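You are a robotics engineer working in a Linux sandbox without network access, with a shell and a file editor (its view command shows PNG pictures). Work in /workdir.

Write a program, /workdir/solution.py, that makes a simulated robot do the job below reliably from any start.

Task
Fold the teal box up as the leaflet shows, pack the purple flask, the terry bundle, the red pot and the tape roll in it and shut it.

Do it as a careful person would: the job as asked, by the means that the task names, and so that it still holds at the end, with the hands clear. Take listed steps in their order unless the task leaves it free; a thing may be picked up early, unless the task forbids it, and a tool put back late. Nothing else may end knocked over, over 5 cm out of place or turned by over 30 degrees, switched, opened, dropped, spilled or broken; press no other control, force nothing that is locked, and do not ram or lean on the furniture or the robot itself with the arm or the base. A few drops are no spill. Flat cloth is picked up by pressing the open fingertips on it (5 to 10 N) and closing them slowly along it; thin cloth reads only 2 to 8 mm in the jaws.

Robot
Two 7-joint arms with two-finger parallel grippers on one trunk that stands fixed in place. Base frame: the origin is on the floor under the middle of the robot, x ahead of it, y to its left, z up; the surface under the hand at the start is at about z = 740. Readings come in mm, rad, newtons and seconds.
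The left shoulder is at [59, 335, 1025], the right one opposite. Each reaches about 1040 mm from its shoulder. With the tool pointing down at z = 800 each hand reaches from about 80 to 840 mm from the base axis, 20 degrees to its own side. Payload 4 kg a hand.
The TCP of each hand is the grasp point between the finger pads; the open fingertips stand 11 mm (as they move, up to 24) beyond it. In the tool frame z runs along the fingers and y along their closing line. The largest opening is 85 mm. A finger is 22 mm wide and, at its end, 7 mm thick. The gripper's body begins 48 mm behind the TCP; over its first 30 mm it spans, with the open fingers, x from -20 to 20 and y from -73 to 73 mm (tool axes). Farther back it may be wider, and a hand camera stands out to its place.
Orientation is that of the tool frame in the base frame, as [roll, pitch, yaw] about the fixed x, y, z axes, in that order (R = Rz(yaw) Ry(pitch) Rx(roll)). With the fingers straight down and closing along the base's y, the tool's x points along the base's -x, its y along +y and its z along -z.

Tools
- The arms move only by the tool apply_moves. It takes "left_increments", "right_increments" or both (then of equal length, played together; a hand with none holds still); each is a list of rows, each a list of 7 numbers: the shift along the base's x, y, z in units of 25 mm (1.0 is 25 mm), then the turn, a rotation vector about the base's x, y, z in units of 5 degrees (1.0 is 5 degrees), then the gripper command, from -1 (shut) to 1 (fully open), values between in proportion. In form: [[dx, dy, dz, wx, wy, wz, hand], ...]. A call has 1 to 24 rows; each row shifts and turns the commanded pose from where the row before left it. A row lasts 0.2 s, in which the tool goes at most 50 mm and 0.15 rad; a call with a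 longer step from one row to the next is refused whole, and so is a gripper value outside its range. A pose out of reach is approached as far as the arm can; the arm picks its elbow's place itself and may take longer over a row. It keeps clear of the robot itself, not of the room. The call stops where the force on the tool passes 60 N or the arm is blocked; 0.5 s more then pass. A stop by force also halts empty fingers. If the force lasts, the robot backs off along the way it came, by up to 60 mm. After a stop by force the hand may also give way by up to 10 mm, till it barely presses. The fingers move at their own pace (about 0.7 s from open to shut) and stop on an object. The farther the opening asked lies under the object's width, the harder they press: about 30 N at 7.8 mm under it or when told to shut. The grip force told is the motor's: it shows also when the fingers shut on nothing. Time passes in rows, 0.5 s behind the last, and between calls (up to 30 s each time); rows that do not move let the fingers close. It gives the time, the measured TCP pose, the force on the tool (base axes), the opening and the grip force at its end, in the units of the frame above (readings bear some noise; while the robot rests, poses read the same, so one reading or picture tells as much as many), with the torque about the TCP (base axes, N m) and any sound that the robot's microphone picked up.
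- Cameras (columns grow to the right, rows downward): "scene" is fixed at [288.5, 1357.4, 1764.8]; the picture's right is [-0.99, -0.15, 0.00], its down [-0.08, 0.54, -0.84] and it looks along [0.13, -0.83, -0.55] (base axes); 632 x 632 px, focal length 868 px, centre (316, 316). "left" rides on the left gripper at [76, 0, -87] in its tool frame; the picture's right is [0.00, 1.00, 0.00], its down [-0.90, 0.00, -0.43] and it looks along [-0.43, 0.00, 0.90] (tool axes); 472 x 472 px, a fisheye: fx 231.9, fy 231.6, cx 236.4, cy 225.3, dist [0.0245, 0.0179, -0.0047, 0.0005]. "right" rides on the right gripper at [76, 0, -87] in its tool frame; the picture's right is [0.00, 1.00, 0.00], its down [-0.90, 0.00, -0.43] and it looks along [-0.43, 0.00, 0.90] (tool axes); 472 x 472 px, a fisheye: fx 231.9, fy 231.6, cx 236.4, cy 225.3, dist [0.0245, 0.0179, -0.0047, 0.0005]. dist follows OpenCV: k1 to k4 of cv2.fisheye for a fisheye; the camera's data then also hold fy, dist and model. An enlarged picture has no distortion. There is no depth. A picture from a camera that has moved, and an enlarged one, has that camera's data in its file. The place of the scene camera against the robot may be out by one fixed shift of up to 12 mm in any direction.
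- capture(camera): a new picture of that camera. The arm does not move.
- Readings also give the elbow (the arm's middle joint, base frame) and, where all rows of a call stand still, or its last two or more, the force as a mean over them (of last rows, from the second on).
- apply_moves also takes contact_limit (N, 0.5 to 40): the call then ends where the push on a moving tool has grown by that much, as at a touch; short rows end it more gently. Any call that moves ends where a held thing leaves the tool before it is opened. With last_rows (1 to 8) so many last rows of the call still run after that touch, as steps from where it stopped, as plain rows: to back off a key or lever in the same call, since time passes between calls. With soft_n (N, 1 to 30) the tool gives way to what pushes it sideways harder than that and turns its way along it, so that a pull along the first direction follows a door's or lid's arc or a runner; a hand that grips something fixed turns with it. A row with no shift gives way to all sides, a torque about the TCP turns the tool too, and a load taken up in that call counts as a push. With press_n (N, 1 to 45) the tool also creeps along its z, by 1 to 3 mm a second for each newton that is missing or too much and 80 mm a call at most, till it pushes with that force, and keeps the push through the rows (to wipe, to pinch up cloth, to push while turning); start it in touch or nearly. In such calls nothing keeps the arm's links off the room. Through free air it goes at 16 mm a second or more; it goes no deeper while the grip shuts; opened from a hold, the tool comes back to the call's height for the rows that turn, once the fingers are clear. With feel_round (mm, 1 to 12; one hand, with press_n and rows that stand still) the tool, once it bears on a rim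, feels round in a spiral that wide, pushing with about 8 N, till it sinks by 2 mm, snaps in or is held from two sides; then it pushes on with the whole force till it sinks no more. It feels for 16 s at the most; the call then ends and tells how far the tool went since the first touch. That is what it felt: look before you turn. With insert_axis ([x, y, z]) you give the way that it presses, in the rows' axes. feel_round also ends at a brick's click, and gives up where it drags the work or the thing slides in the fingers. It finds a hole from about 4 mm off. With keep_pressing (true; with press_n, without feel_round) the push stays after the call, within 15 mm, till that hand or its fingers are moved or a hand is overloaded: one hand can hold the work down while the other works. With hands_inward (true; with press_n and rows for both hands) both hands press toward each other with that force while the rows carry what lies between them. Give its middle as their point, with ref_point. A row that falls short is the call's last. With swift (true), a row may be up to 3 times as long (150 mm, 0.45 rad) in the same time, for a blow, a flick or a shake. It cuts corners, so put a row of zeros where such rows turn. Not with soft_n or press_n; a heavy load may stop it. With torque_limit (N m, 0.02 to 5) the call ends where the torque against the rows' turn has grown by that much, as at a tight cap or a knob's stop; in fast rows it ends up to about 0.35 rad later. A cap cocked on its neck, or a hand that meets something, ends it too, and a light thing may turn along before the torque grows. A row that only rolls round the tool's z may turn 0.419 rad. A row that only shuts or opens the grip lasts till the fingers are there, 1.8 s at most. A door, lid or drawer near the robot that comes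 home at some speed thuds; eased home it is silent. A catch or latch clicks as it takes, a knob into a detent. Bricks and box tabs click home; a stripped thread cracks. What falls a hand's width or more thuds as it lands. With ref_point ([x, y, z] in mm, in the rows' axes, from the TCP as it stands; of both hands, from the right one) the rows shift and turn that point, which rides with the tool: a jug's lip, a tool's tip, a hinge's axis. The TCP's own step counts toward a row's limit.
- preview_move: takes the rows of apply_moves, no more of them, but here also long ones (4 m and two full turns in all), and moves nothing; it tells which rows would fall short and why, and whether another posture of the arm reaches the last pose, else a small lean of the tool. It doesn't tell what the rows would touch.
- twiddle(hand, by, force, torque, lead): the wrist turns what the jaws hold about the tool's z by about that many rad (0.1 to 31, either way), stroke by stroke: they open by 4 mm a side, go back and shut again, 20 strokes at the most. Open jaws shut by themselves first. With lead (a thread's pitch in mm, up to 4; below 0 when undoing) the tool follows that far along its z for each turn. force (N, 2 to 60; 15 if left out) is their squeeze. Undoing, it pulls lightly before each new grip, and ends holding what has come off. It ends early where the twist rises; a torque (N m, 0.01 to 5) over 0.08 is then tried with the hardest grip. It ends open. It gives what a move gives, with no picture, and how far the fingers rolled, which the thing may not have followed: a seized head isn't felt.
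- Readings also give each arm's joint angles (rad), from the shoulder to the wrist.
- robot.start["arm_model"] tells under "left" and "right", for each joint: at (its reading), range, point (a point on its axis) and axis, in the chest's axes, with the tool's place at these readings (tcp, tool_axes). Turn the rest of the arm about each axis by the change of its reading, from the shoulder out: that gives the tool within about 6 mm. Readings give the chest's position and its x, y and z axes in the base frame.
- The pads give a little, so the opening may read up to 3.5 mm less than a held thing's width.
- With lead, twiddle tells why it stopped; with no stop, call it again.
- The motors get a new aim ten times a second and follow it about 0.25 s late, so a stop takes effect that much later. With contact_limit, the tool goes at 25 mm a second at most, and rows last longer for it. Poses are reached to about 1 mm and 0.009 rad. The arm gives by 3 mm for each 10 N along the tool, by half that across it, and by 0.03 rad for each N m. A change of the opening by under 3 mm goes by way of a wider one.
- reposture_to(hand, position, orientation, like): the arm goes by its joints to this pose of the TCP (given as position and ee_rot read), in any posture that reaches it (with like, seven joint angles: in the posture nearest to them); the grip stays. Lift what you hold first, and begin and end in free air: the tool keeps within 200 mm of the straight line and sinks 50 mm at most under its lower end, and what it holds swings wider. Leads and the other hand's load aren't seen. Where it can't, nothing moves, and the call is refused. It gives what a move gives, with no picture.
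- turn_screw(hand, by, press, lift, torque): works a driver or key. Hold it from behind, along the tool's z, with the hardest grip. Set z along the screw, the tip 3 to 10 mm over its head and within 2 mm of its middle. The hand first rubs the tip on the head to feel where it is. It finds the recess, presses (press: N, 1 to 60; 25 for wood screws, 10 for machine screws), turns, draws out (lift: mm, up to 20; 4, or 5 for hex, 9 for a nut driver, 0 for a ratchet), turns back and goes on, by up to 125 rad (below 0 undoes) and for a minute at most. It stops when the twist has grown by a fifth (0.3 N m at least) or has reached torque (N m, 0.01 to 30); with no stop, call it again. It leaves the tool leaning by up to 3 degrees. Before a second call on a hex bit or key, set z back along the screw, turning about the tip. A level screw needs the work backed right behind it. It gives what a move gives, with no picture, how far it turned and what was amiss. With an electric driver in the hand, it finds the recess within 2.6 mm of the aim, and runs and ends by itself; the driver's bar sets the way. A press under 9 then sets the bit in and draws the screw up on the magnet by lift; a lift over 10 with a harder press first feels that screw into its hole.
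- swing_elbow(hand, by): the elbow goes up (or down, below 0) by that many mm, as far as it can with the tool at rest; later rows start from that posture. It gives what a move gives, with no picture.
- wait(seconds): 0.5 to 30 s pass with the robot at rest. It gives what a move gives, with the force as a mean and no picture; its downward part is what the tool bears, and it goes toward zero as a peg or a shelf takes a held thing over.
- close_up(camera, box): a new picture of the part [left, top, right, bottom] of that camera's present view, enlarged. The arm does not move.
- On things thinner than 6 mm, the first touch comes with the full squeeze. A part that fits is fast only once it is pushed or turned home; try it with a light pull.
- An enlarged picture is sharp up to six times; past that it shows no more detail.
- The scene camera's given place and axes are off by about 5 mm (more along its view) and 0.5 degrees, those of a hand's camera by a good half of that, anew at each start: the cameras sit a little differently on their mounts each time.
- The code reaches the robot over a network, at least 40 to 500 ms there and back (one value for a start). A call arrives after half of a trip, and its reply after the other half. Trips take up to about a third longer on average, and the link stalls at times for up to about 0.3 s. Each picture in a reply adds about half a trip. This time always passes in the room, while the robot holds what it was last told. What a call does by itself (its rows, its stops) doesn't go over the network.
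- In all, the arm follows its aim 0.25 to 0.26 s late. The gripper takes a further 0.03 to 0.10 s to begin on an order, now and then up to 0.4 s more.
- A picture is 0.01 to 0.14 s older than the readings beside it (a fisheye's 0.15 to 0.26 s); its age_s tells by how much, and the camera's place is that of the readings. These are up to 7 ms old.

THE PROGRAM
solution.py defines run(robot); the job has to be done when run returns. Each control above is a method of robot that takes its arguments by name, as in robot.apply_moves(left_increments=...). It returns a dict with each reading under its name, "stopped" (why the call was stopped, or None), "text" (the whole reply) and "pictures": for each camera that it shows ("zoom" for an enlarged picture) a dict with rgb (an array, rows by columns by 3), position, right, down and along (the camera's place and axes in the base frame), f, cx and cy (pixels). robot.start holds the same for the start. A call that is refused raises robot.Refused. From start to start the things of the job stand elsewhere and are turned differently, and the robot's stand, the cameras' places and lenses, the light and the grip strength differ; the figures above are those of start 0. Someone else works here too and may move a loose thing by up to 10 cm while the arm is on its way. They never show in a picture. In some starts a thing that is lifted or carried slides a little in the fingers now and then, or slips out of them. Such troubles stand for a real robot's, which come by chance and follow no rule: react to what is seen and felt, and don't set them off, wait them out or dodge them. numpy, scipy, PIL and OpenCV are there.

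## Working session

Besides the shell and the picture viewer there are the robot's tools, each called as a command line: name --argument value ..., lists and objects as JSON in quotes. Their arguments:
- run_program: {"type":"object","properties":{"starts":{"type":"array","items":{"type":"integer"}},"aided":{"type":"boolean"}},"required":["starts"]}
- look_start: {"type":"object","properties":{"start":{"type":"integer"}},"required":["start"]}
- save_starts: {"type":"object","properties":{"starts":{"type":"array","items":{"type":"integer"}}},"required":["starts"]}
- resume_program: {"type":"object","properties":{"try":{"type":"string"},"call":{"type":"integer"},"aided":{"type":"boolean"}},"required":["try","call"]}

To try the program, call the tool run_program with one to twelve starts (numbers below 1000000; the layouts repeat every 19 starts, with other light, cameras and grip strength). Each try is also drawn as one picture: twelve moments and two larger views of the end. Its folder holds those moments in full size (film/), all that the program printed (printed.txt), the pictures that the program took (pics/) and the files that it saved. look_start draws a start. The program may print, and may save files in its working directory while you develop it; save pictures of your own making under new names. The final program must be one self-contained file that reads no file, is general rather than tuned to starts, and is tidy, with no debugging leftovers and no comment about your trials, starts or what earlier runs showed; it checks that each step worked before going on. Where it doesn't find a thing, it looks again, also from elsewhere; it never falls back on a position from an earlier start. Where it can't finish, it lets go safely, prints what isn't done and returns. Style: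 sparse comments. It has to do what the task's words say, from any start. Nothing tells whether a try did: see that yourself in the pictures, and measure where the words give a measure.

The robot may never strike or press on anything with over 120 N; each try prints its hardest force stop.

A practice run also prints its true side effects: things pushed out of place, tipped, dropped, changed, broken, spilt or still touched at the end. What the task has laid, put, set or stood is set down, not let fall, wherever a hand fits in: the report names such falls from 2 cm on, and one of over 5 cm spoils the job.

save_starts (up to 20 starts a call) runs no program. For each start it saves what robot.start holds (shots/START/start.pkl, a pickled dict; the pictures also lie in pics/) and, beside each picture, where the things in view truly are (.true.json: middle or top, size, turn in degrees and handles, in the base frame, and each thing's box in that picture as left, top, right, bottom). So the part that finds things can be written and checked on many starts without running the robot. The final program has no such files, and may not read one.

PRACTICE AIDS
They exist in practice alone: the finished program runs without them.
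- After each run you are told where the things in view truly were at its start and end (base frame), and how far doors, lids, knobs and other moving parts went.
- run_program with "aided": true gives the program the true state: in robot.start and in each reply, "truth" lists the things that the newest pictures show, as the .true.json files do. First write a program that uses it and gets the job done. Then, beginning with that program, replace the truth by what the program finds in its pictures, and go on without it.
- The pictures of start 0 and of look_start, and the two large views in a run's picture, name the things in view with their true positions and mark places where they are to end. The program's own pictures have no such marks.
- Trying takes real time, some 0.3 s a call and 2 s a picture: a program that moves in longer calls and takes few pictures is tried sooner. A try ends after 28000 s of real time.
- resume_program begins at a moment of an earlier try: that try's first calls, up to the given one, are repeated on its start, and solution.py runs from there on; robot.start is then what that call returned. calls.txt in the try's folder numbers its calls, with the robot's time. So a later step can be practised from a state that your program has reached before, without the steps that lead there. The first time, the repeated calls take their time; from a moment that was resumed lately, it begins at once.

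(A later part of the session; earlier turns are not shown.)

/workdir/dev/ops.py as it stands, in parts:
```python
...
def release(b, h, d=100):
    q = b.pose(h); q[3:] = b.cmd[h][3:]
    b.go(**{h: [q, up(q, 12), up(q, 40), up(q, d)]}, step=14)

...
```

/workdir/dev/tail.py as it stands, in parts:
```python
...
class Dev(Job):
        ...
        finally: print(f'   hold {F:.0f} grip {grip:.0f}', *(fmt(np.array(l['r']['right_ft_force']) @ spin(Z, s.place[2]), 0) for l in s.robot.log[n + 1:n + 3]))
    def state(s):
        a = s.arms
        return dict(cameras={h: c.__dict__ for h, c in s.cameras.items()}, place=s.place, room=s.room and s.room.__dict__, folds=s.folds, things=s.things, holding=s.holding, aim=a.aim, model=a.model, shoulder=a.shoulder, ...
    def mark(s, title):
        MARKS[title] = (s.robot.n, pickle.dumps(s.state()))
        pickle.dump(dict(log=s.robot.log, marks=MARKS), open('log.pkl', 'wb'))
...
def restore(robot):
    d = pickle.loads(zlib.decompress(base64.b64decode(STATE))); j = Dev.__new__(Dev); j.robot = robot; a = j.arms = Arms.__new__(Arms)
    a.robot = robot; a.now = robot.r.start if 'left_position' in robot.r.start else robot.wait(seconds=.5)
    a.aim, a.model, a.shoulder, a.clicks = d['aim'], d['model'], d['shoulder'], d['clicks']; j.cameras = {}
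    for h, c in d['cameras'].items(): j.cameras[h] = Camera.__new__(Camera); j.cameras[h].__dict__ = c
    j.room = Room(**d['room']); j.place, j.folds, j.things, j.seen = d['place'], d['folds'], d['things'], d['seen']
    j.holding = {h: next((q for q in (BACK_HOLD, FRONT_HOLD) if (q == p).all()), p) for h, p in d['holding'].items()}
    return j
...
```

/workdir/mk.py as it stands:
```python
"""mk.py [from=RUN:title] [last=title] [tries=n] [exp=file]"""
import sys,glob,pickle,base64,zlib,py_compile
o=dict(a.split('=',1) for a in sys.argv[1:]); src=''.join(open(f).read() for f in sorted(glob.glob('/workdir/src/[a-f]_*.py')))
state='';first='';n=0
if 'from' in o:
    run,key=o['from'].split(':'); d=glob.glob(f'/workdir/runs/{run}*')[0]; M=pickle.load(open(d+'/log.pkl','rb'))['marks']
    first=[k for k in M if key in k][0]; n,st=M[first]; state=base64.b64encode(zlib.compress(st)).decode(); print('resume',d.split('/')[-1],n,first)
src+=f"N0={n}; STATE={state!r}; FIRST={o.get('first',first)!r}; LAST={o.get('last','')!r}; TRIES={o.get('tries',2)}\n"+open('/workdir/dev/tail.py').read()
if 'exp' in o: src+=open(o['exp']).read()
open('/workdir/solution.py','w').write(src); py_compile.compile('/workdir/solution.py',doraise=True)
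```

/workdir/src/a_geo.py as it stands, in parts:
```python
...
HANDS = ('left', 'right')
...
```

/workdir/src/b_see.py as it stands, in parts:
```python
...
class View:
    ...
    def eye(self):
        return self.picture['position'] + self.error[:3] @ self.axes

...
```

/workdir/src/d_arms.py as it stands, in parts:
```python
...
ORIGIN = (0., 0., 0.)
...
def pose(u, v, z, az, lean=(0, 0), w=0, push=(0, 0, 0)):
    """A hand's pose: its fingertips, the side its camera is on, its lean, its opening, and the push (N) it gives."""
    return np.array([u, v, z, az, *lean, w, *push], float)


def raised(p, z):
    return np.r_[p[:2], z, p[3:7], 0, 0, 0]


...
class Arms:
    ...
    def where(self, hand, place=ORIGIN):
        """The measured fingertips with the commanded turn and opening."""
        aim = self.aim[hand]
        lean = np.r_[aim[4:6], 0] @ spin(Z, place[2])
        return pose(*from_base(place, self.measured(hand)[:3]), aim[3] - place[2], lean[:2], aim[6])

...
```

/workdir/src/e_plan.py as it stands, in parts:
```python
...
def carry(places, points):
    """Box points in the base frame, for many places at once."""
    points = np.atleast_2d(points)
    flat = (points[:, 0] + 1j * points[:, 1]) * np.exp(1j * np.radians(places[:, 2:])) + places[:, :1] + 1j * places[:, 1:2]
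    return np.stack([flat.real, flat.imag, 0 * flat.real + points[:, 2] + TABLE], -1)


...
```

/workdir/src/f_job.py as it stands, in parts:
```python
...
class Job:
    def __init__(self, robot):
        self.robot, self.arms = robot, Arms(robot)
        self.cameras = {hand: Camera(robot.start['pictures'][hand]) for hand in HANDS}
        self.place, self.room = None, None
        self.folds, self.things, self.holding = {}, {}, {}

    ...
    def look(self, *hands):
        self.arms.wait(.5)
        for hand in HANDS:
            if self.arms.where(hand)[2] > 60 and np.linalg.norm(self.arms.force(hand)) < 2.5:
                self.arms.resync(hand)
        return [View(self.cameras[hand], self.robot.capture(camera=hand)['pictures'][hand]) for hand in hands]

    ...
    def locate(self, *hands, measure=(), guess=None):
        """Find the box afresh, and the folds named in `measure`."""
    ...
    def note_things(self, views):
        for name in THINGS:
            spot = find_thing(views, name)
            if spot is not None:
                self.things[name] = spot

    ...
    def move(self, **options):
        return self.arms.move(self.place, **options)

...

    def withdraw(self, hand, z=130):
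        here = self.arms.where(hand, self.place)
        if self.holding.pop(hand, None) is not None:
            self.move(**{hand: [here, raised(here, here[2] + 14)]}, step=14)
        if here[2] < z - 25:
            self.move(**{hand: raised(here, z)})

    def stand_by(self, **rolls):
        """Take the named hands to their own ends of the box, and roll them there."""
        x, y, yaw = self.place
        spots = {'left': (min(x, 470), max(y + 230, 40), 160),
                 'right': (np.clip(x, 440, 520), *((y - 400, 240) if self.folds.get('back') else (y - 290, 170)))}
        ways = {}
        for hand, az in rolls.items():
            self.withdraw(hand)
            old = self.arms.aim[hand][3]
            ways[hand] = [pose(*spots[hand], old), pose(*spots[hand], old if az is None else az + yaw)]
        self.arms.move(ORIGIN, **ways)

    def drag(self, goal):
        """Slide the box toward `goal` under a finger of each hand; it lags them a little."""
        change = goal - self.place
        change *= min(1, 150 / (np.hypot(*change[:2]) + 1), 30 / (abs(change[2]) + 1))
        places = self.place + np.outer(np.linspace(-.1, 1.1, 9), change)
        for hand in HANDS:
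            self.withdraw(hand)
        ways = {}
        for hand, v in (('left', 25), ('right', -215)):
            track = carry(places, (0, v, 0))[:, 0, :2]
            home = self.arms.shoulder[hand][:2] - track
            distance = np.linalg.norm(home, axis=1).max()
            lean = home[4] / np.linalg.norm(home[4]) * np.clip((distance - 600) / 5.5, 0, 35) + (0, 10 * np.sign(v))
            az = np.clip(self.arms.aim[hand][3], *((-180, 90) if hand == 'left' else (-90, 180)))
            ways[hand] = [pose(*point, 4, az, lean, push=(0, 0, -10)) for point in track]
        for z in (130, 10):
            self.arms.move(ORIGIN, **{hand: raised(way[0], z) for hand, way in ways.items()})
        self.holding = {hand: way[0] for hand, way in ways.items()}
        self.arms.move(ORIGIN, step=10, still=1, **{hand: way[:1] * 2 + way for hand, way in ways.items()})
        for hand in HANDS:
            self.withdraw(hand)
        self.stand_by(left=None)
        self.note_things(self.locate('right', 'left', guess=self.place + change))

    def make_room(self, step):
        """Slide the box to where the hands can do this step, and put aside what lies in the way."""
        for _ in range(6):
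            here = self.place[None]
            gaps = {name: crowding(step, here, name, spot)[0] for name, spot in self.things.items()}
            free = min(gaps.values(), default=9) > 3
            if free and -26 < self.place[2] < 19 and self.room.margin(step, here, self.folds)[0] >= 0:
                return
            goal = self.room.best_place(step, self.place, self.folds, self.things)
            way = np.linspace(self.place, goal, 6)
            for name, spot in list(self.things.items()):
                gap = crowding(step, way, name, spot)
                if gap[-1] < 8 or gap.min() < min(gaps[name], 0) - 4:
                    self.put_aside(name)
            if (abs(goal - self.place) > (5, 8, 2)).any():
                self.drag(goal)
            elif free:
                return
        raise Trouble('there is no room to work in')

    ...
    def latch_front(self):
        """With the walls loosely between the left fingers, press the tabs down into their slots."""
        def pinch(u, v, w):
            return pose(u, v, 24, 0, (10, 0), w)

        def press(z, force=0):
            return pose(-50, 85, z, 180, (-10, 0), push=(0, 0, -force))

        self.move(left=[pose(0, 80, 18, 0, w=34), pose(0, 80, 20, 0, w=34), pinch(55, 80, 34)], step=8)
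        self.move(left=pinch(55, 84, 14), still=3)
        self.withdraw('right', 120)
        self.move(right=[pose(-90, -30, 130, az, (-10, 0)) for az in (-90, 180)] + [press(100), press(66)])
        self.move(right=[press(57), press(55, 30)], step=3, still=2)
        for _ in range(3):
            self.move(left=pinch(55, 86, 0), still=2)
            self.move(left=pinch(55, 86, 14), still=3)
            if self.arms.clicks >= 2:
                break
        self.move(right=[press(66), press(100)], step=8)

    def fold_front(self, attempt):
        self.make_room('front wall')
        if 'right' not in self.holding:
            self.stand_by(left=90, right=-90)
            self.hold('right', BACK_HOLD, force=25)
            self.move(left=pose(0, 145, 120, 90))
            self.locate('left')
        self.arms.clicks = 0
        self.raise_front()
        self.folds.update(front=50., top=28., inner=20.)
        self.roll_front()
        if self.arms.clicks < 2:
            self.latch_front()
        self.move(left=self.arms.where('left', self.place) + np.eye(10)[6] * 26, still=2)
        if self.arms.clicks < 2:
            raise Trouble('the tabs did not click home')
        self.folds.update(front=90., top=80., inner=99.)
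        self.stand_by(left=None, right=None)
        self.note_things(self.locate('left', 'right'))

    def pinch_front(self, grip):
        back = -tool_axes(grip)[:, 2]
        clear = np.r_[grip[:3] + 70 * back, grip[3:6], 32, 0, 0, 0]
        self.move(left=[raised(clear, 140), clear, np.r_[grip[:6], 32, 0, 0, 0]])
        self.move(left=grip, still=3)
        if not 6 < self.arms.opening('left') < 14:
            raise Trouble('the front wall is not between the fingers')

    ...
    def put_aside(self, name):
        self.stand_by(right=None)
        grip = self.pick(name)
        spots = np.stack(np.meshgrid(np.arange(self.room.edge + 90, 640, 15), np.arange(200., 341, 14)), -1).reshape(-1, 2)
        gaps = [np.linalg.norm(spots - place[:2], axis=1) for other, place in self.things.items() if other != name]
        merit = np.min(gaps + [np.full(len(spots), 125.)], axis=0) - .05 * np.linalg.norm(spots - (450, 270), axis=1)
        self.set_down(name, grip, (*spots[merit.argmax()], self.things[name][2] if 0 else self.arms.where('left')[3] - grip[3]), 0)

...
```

View /workdir/pics/leaf.png

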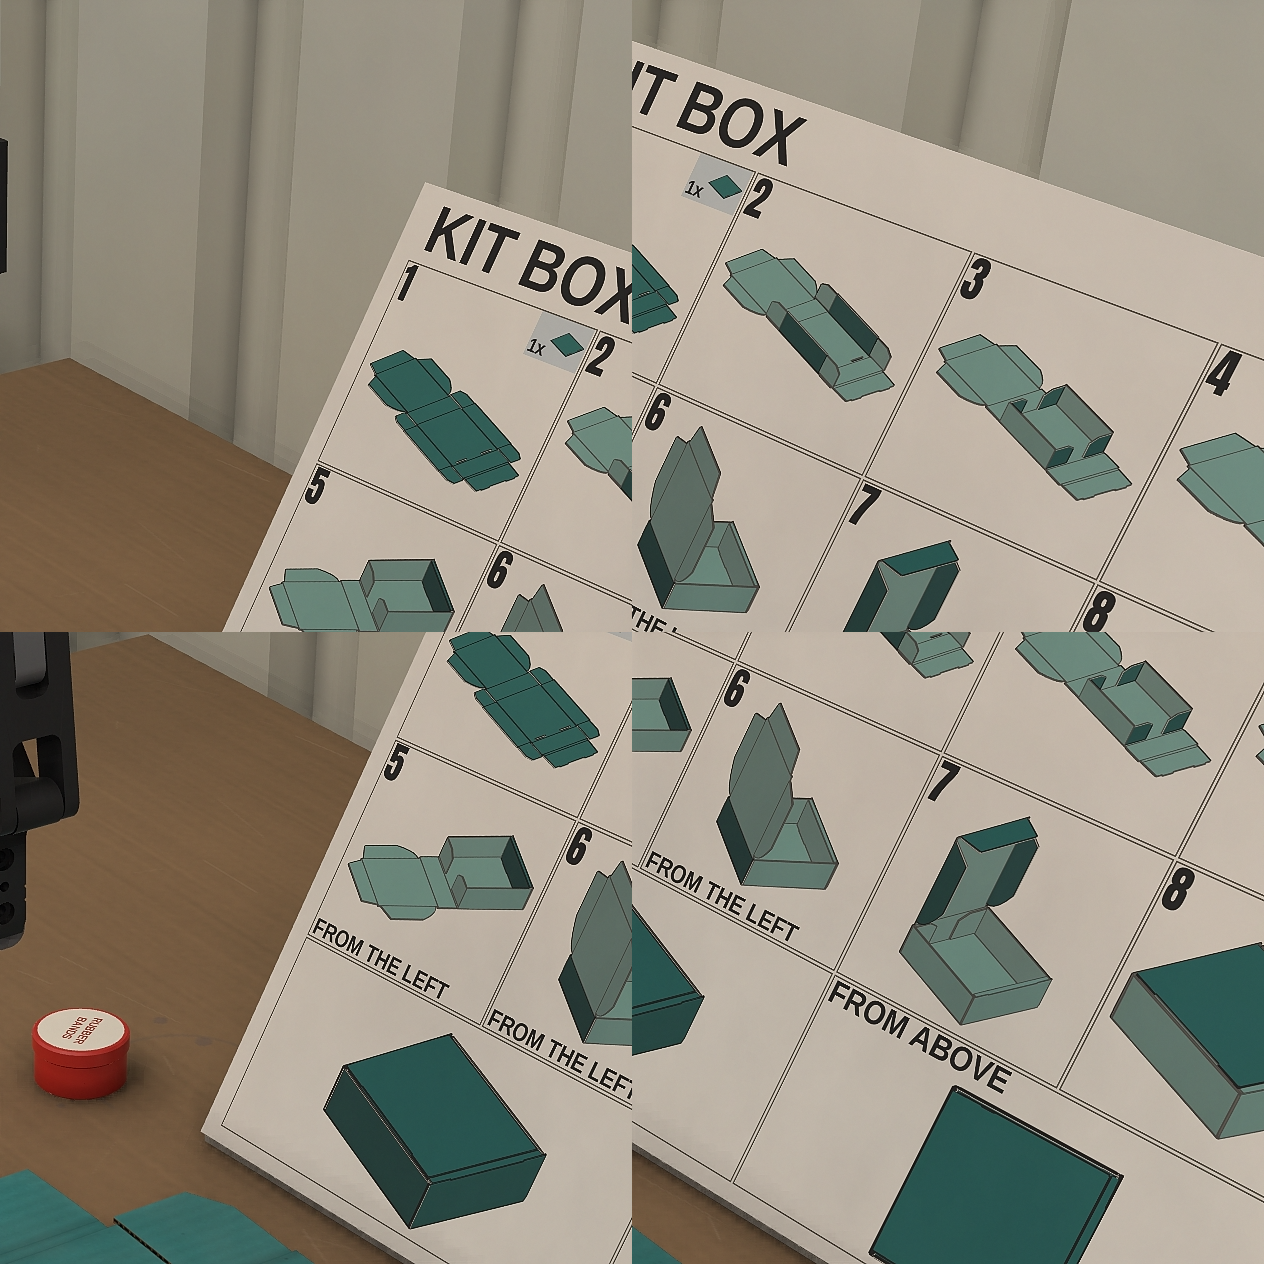

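View /workdir/pics/tops.png

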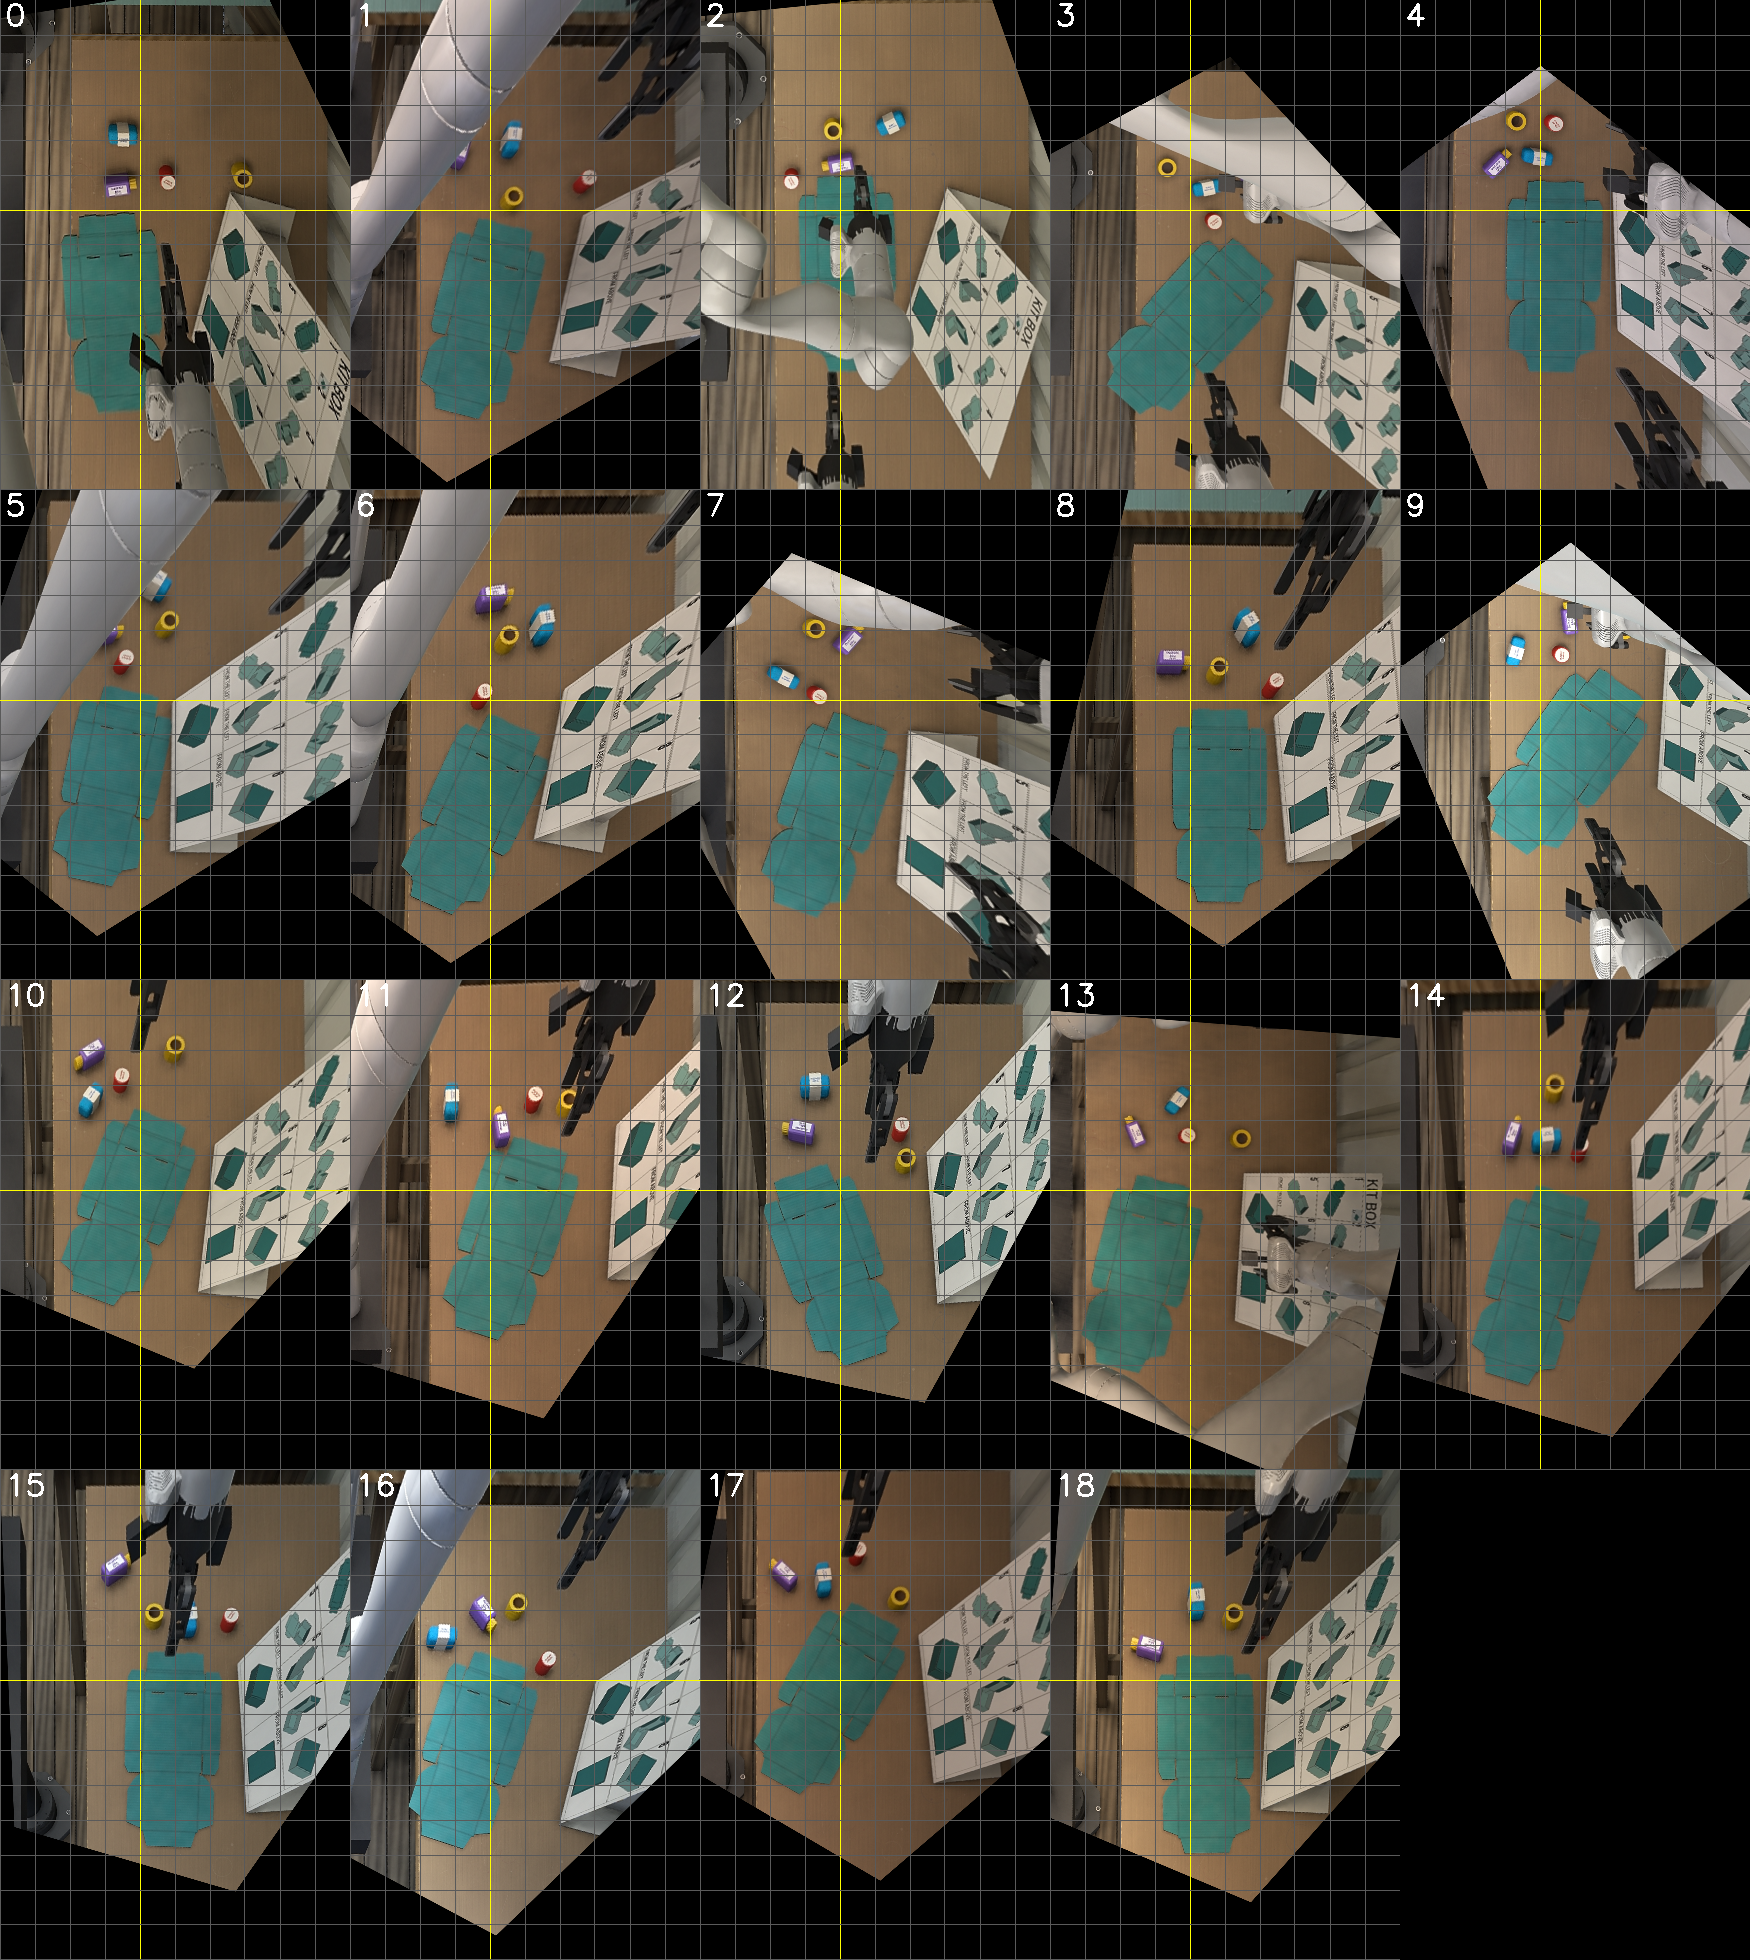

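```bash
cd /workdir && python3 - <<'E'
s=open('src/f_job.py').read()
a=s.index("    def drag(self, goal):"); b=s.index("    def make_room(self, step):")
s=s[:a]+'''    def slide_flat(self, places):
        """Slide the blank through these places under a finger at each of its ends."""
        ways = {}
        for hand, point in (('left', (0, 175, 0)), ('right', (40, -292, 0))):
            track = carry(places, point)[:, 0, :2]
            home = self.arms.shoulder[hand][:2] - track
            distance = np.linalg.norm(home, axis=1).max()
            lean = home[len(home) // 2] / distance * np.clip((distance - 620) / 5, 0, 35)
            az = np.clip(self.arms.aim[hand][3], *((-180, 90) if hand == 'left' else (-90, 180)))
            pull = (track[-1] - track[-2]) / (np.linalg.norm(track[-1] - track[-2]) + .1)
            ways[hand] = [pose(*point, 4, az, lean, push=(*(3.5 * pull * (i > 0)), -10)) for i, point in enumerate(track)]
        for z in (130, 10):
            self.arms.move(ORIGIN, **{hand: raised(way[0], z) for hand, way in ways.items()})
        self.holding = {hand: way[0] for hand, way in ways.items()}
        self.arms.move(ORIGIN, step=10, still=1, **{hand: way[:1] * 2 + way for hand, way in ways.items()})
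        self.withdraw(*HANDS)

    def slide_tray(self, places):
        """Slide the box through these places by its front wall."""
        grip = pose(0, 86, 30, -180)
        self.stand_by(left=grip[3], right=None)
        self.pinch_front(grip)
        self.arms.move(ORIGIN, step=12, still=1, left=[pose(*carry(place[None], grip[:3])[0, 0, :2], grip[2], grip[3] + place[2])
                                                       for place in places])
        self.release('left', 32)

    def drag(self, goal):
        self.withdraw(*HANDS)
        (self.slide_tray if self.latched else self.slide_flat)(np.linspace(self.place, goal, 9))
        self.place = goal
        self.stand_by(left=None)
        self.note_things(self.locate('right', 'left'))

'''+s[b:]
a=s.index("    def withdraw(self, hand, z=130):"); b=s.index("    def stand_by(self")
s=s[:a]+'''    def release(self, hand, w):
        here = self.arms.where(hand)
        here[6] = w
        self.arms.move(ORIGIN, still=2, **{hand: here})

    def withdraw(self, *hands, z=130):
        """Take the hands straight up."""
        here = {hand: self.arms.where(hand) for hand in hands}
        pressing = [hand for hand in hands if self.holding.pop(hand, None) is not None]
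        if pressing:
            self.arms.move(ORIGIN, step=14, **{hand: [here[hand], raised(here[hand], here[hand][2] + 14)] for hand in pressing})
        low = {hand: raised(p, z) for hand, p in here.items() if p[2] < z - 25}
        if low:
            self.arms.move(ORIGIN, **low)

'''+s[b:]
s=s.replace('''        for hand, az in rolls.items():
            self.withdraw(hand)
''','''        self.withdraw(*rolls)
        for hand, az in rolls.items():
''')
s=s.replace("self.withdraw('right', 120)","self.withdraw('right', z=120)")
s=s.replace("self.place, self.room = None, None","self.place, self.room, self.latched = None, None, False")
s=s.replace("        self.folds.update(front=90., top=80., inner=99.)\n","        self.latched = True\n        self.folds.update(front=90., top=80., inner=99.)\n")
s=s.replace("        self.move(left=self.arms.where('left', self.place) + np.eye(10)[6] * 26, still=2)\n","        self.release('left', 40)\n")
s=s.replace('''        for hand in HANDS:
            self.withdraw(hand)
''','''        self.withdraw(*HANDS)
''')
s=s.replace("self.things[name][2] if 0 else self.arms.where('left')[3] - grip[3]","self.arms.where('left')[3] - grip[3]")
open('src/f_job.py','w').write(s)
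t=open('dev/tail.py').read()
a=t.index("    def state(s):"); b=t.index("    def mark(s")
t=t[:a]+'''    def state(s):
        a = s.arms
        return dict(cameras={h: c.__dict__ for h, c in s.cameras.items()}, place=s.place, room=s.room and s.room.__dict__, folds=s.folds, things=s.things, holding=s.holding, aim=a.aim, model=a.model, shoulder=a.shoulder, clicks=a.clicks, seen=s.seen,
                    more={k: v for k, v in s.__dict__.items() if k not in ('robot', 'arms', 'cameras', 'room', 'holding')})
'''+t[b:]
t=t.replace("    j.holding = {h:","    j.latched = False; j.__dict__.update(d.get('more', {}))\n    j.holding = {h:")
open('dev/tail.py','w').write(t)
E
python3 mk.py from=029_start3:near tries=1
```

```text
resume 029_start3 9 fold the near side
```

resume_program --try "029_start3" --call 9 --aided true

```text
start 3: the program ran to its end; ended at 394 s after 155 calls; force stops 0; side effects: none; picture: runs/031_start3/film.png
truly, at the start (base frame, mm): teal box middle [550.0, -269.0, 741.0], turned 138.0 degrees; purple flask middle [682.0, 113.0, 753.0], turned 28.0 degrees; teal box inside top [549.0, -270.0, 743.0], turned 138.0 degrees; terry bundle middle [544.0, 75.0, 754.0], turned 12.0 degrees; red pot middle [562.0, -18.0, 752.0], turned 38.0 degrees; tape roll middle [432.0, 130.0, 749.0], turned -147.0 degrees; teal box back wall middle [473.0, -354.0, 741.0], turned to -0.0 degrees (shut 90.0, open 0.0); teal box right back ear middle [392.0, -280.0, 741.0], turned to 0.0 degrees (shut 90.0, open 0.0); teal box right side middle [468.0, -195.0, 741.0], turned to 0.0 degrees (shut 90.0, open 0.0); teal box lid middle [399.0, -435.0, 741.0], turned to -0.0 degrees (shut 90.0, open 0.0); teal box right lid wing middle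 [323.0, -371.0, 741.0], turned to 0.0 degrees (shut 90.0, open 0.0); teal box left back ear middle [554.0, -427.0, 741.0], turned to 0.0 degrees (shut 90.0, open 0.0); teal box left side middle [631.0, -342.0, 741.0], turned to -0.0 degrees (shut 90.0, open 0.0); teal box front wall middle [627.0, -184.0, 741.0], turned to -0.0 degrees (shut 90.0, open 0.0); teal box right front ear middle [546.0, -110.0, 741.0], turned to -0.0 degrees (shut 90.0, open 0.0); teal box left lid wing middle [471.0, -504.0, 741.0], turned to 0.0 degrees (shut 90.0, open 0.0)
truly, at the end (base frame, mm): teal box middle [466.0, -201.0, 741.0], turned 176.0 degrees; purple flask middle [682.0, 113.0, 753.0], turned 28.0 degrees; teal box inside top [466.0, -202.0, 743.0], turned 176.0 degrees; terry bundle middle [544.0, 75.0, 754.0], turned 12.0 degrees; red pot middle [451.0, 270.0, 752.0], turned 38.0 degrees; tape roll middle [432.0, 130.0, 749.0], turned -147.0 degrees; teal box inner wall middle [473.0, -104.0, 797.0], turned to 57.3 degrees (shut 90.0, open 0.0); teal box left front ear middle [529.0, -118.0, 770.0], turned to 87.6 degrees (shut 90.0, open 0.0); teal box right front ear middle [416.0, -110.0, 769.0], turned to 87.0 degrees (shut 90.0, open 0.0); teal box wall top middle [475.0, -80.0, 784.0], turned to 50.5 degrees (shut 90.0, open 0.0); teal box front wall middle [474.0, -95.0, 761.0], turned to 50.7 degrees (shut 90.0, open 0.0); teal box left side middle [552.0, -207.0, 767.0], turned to 84.9 degrees (shut 90.0, open 0.0); teal box right side middle [381.0, -194.0, 767.0], turned to 86.5 degrees (shut 90.0, open 0.0); teal box left back ear middle [518.0, -292.0, 769.0], turned to 87.2 degrees (shut 90.0, open 0.0); teal box right back ear middle [403.0, -283.0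, 769.0], turned to 88.0 degrees (shut 90.0, open 0.0); teal box back wall middle [458.0, -315.0, 742.0], turned to 0.0 degrees (shut 90.0, open 0.0)
truly, parts that move: teal box back wall turns from 90 (shut) to 0 (open) degrees: -0 at the start, -0.2 to 0.4 on the way, 0 at the end; teal box right back ear turns from 90 (shut) to 0 (open) degrees: 0 at the start, -22.8 to 166 on the way, 88 at the end; teal box right side turns from 90 (shut) to 0 (open) degrees: 0 at the start, -0.1 to 144.4 on the way, 86.5 at the end; teal box lid turns from 90 (shut) to 0 (open) degrees: -0 at the start, -0.1 to -0 on the way, -0.1 at the end; teal box right lid wing turns from 90 (shut) to 0 (open) degrees: 0 at the start, 0 to 0.1 on the way, 0.1 at the end; teal box left back ear turns from 90 (shut) to 0 (open) degrees: 0 at the start, -14.9 to 165.1 on the way, 87.2 at the end; teal box left side turns from 90 (shut) to 0 (open) degrees: -0 at the start, -0 to 141.8 on the way, 84.9 at the end; teal box front wall turns from 90 (shut) to 0 (open) degrees: -0 at the start, -0 to 90.9 on the way, 50.7 at the end
fold the near side @9 t0
   drag [-92 40 46] got [-81 39 34] at [469 -230 -8]
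   drag [-11 35 4] got [-6 28 3] at [463 -202 -5]
   hold 26 grip 16 [-16 -2 4] [-13 -0 3]
   @67 est s-=86 e--=-10 e-+=-10 s-=86
fold the far side @67 t138
   hold 36 grip 16 [16 -0 5] [16 0 2]
   @90 est s+=84 s+=84
fold the back ears @90 t202
   @103 e--=88 s-=84
   @110 e+-=88 s+=82
fold the front ears @110 t250
   @126 e-+=87
   @133 e++=88
fold the front wall @133 t307
  TROUBLE the tabs did not click home @ 163 fold_front [911]
end 164 393.8
```

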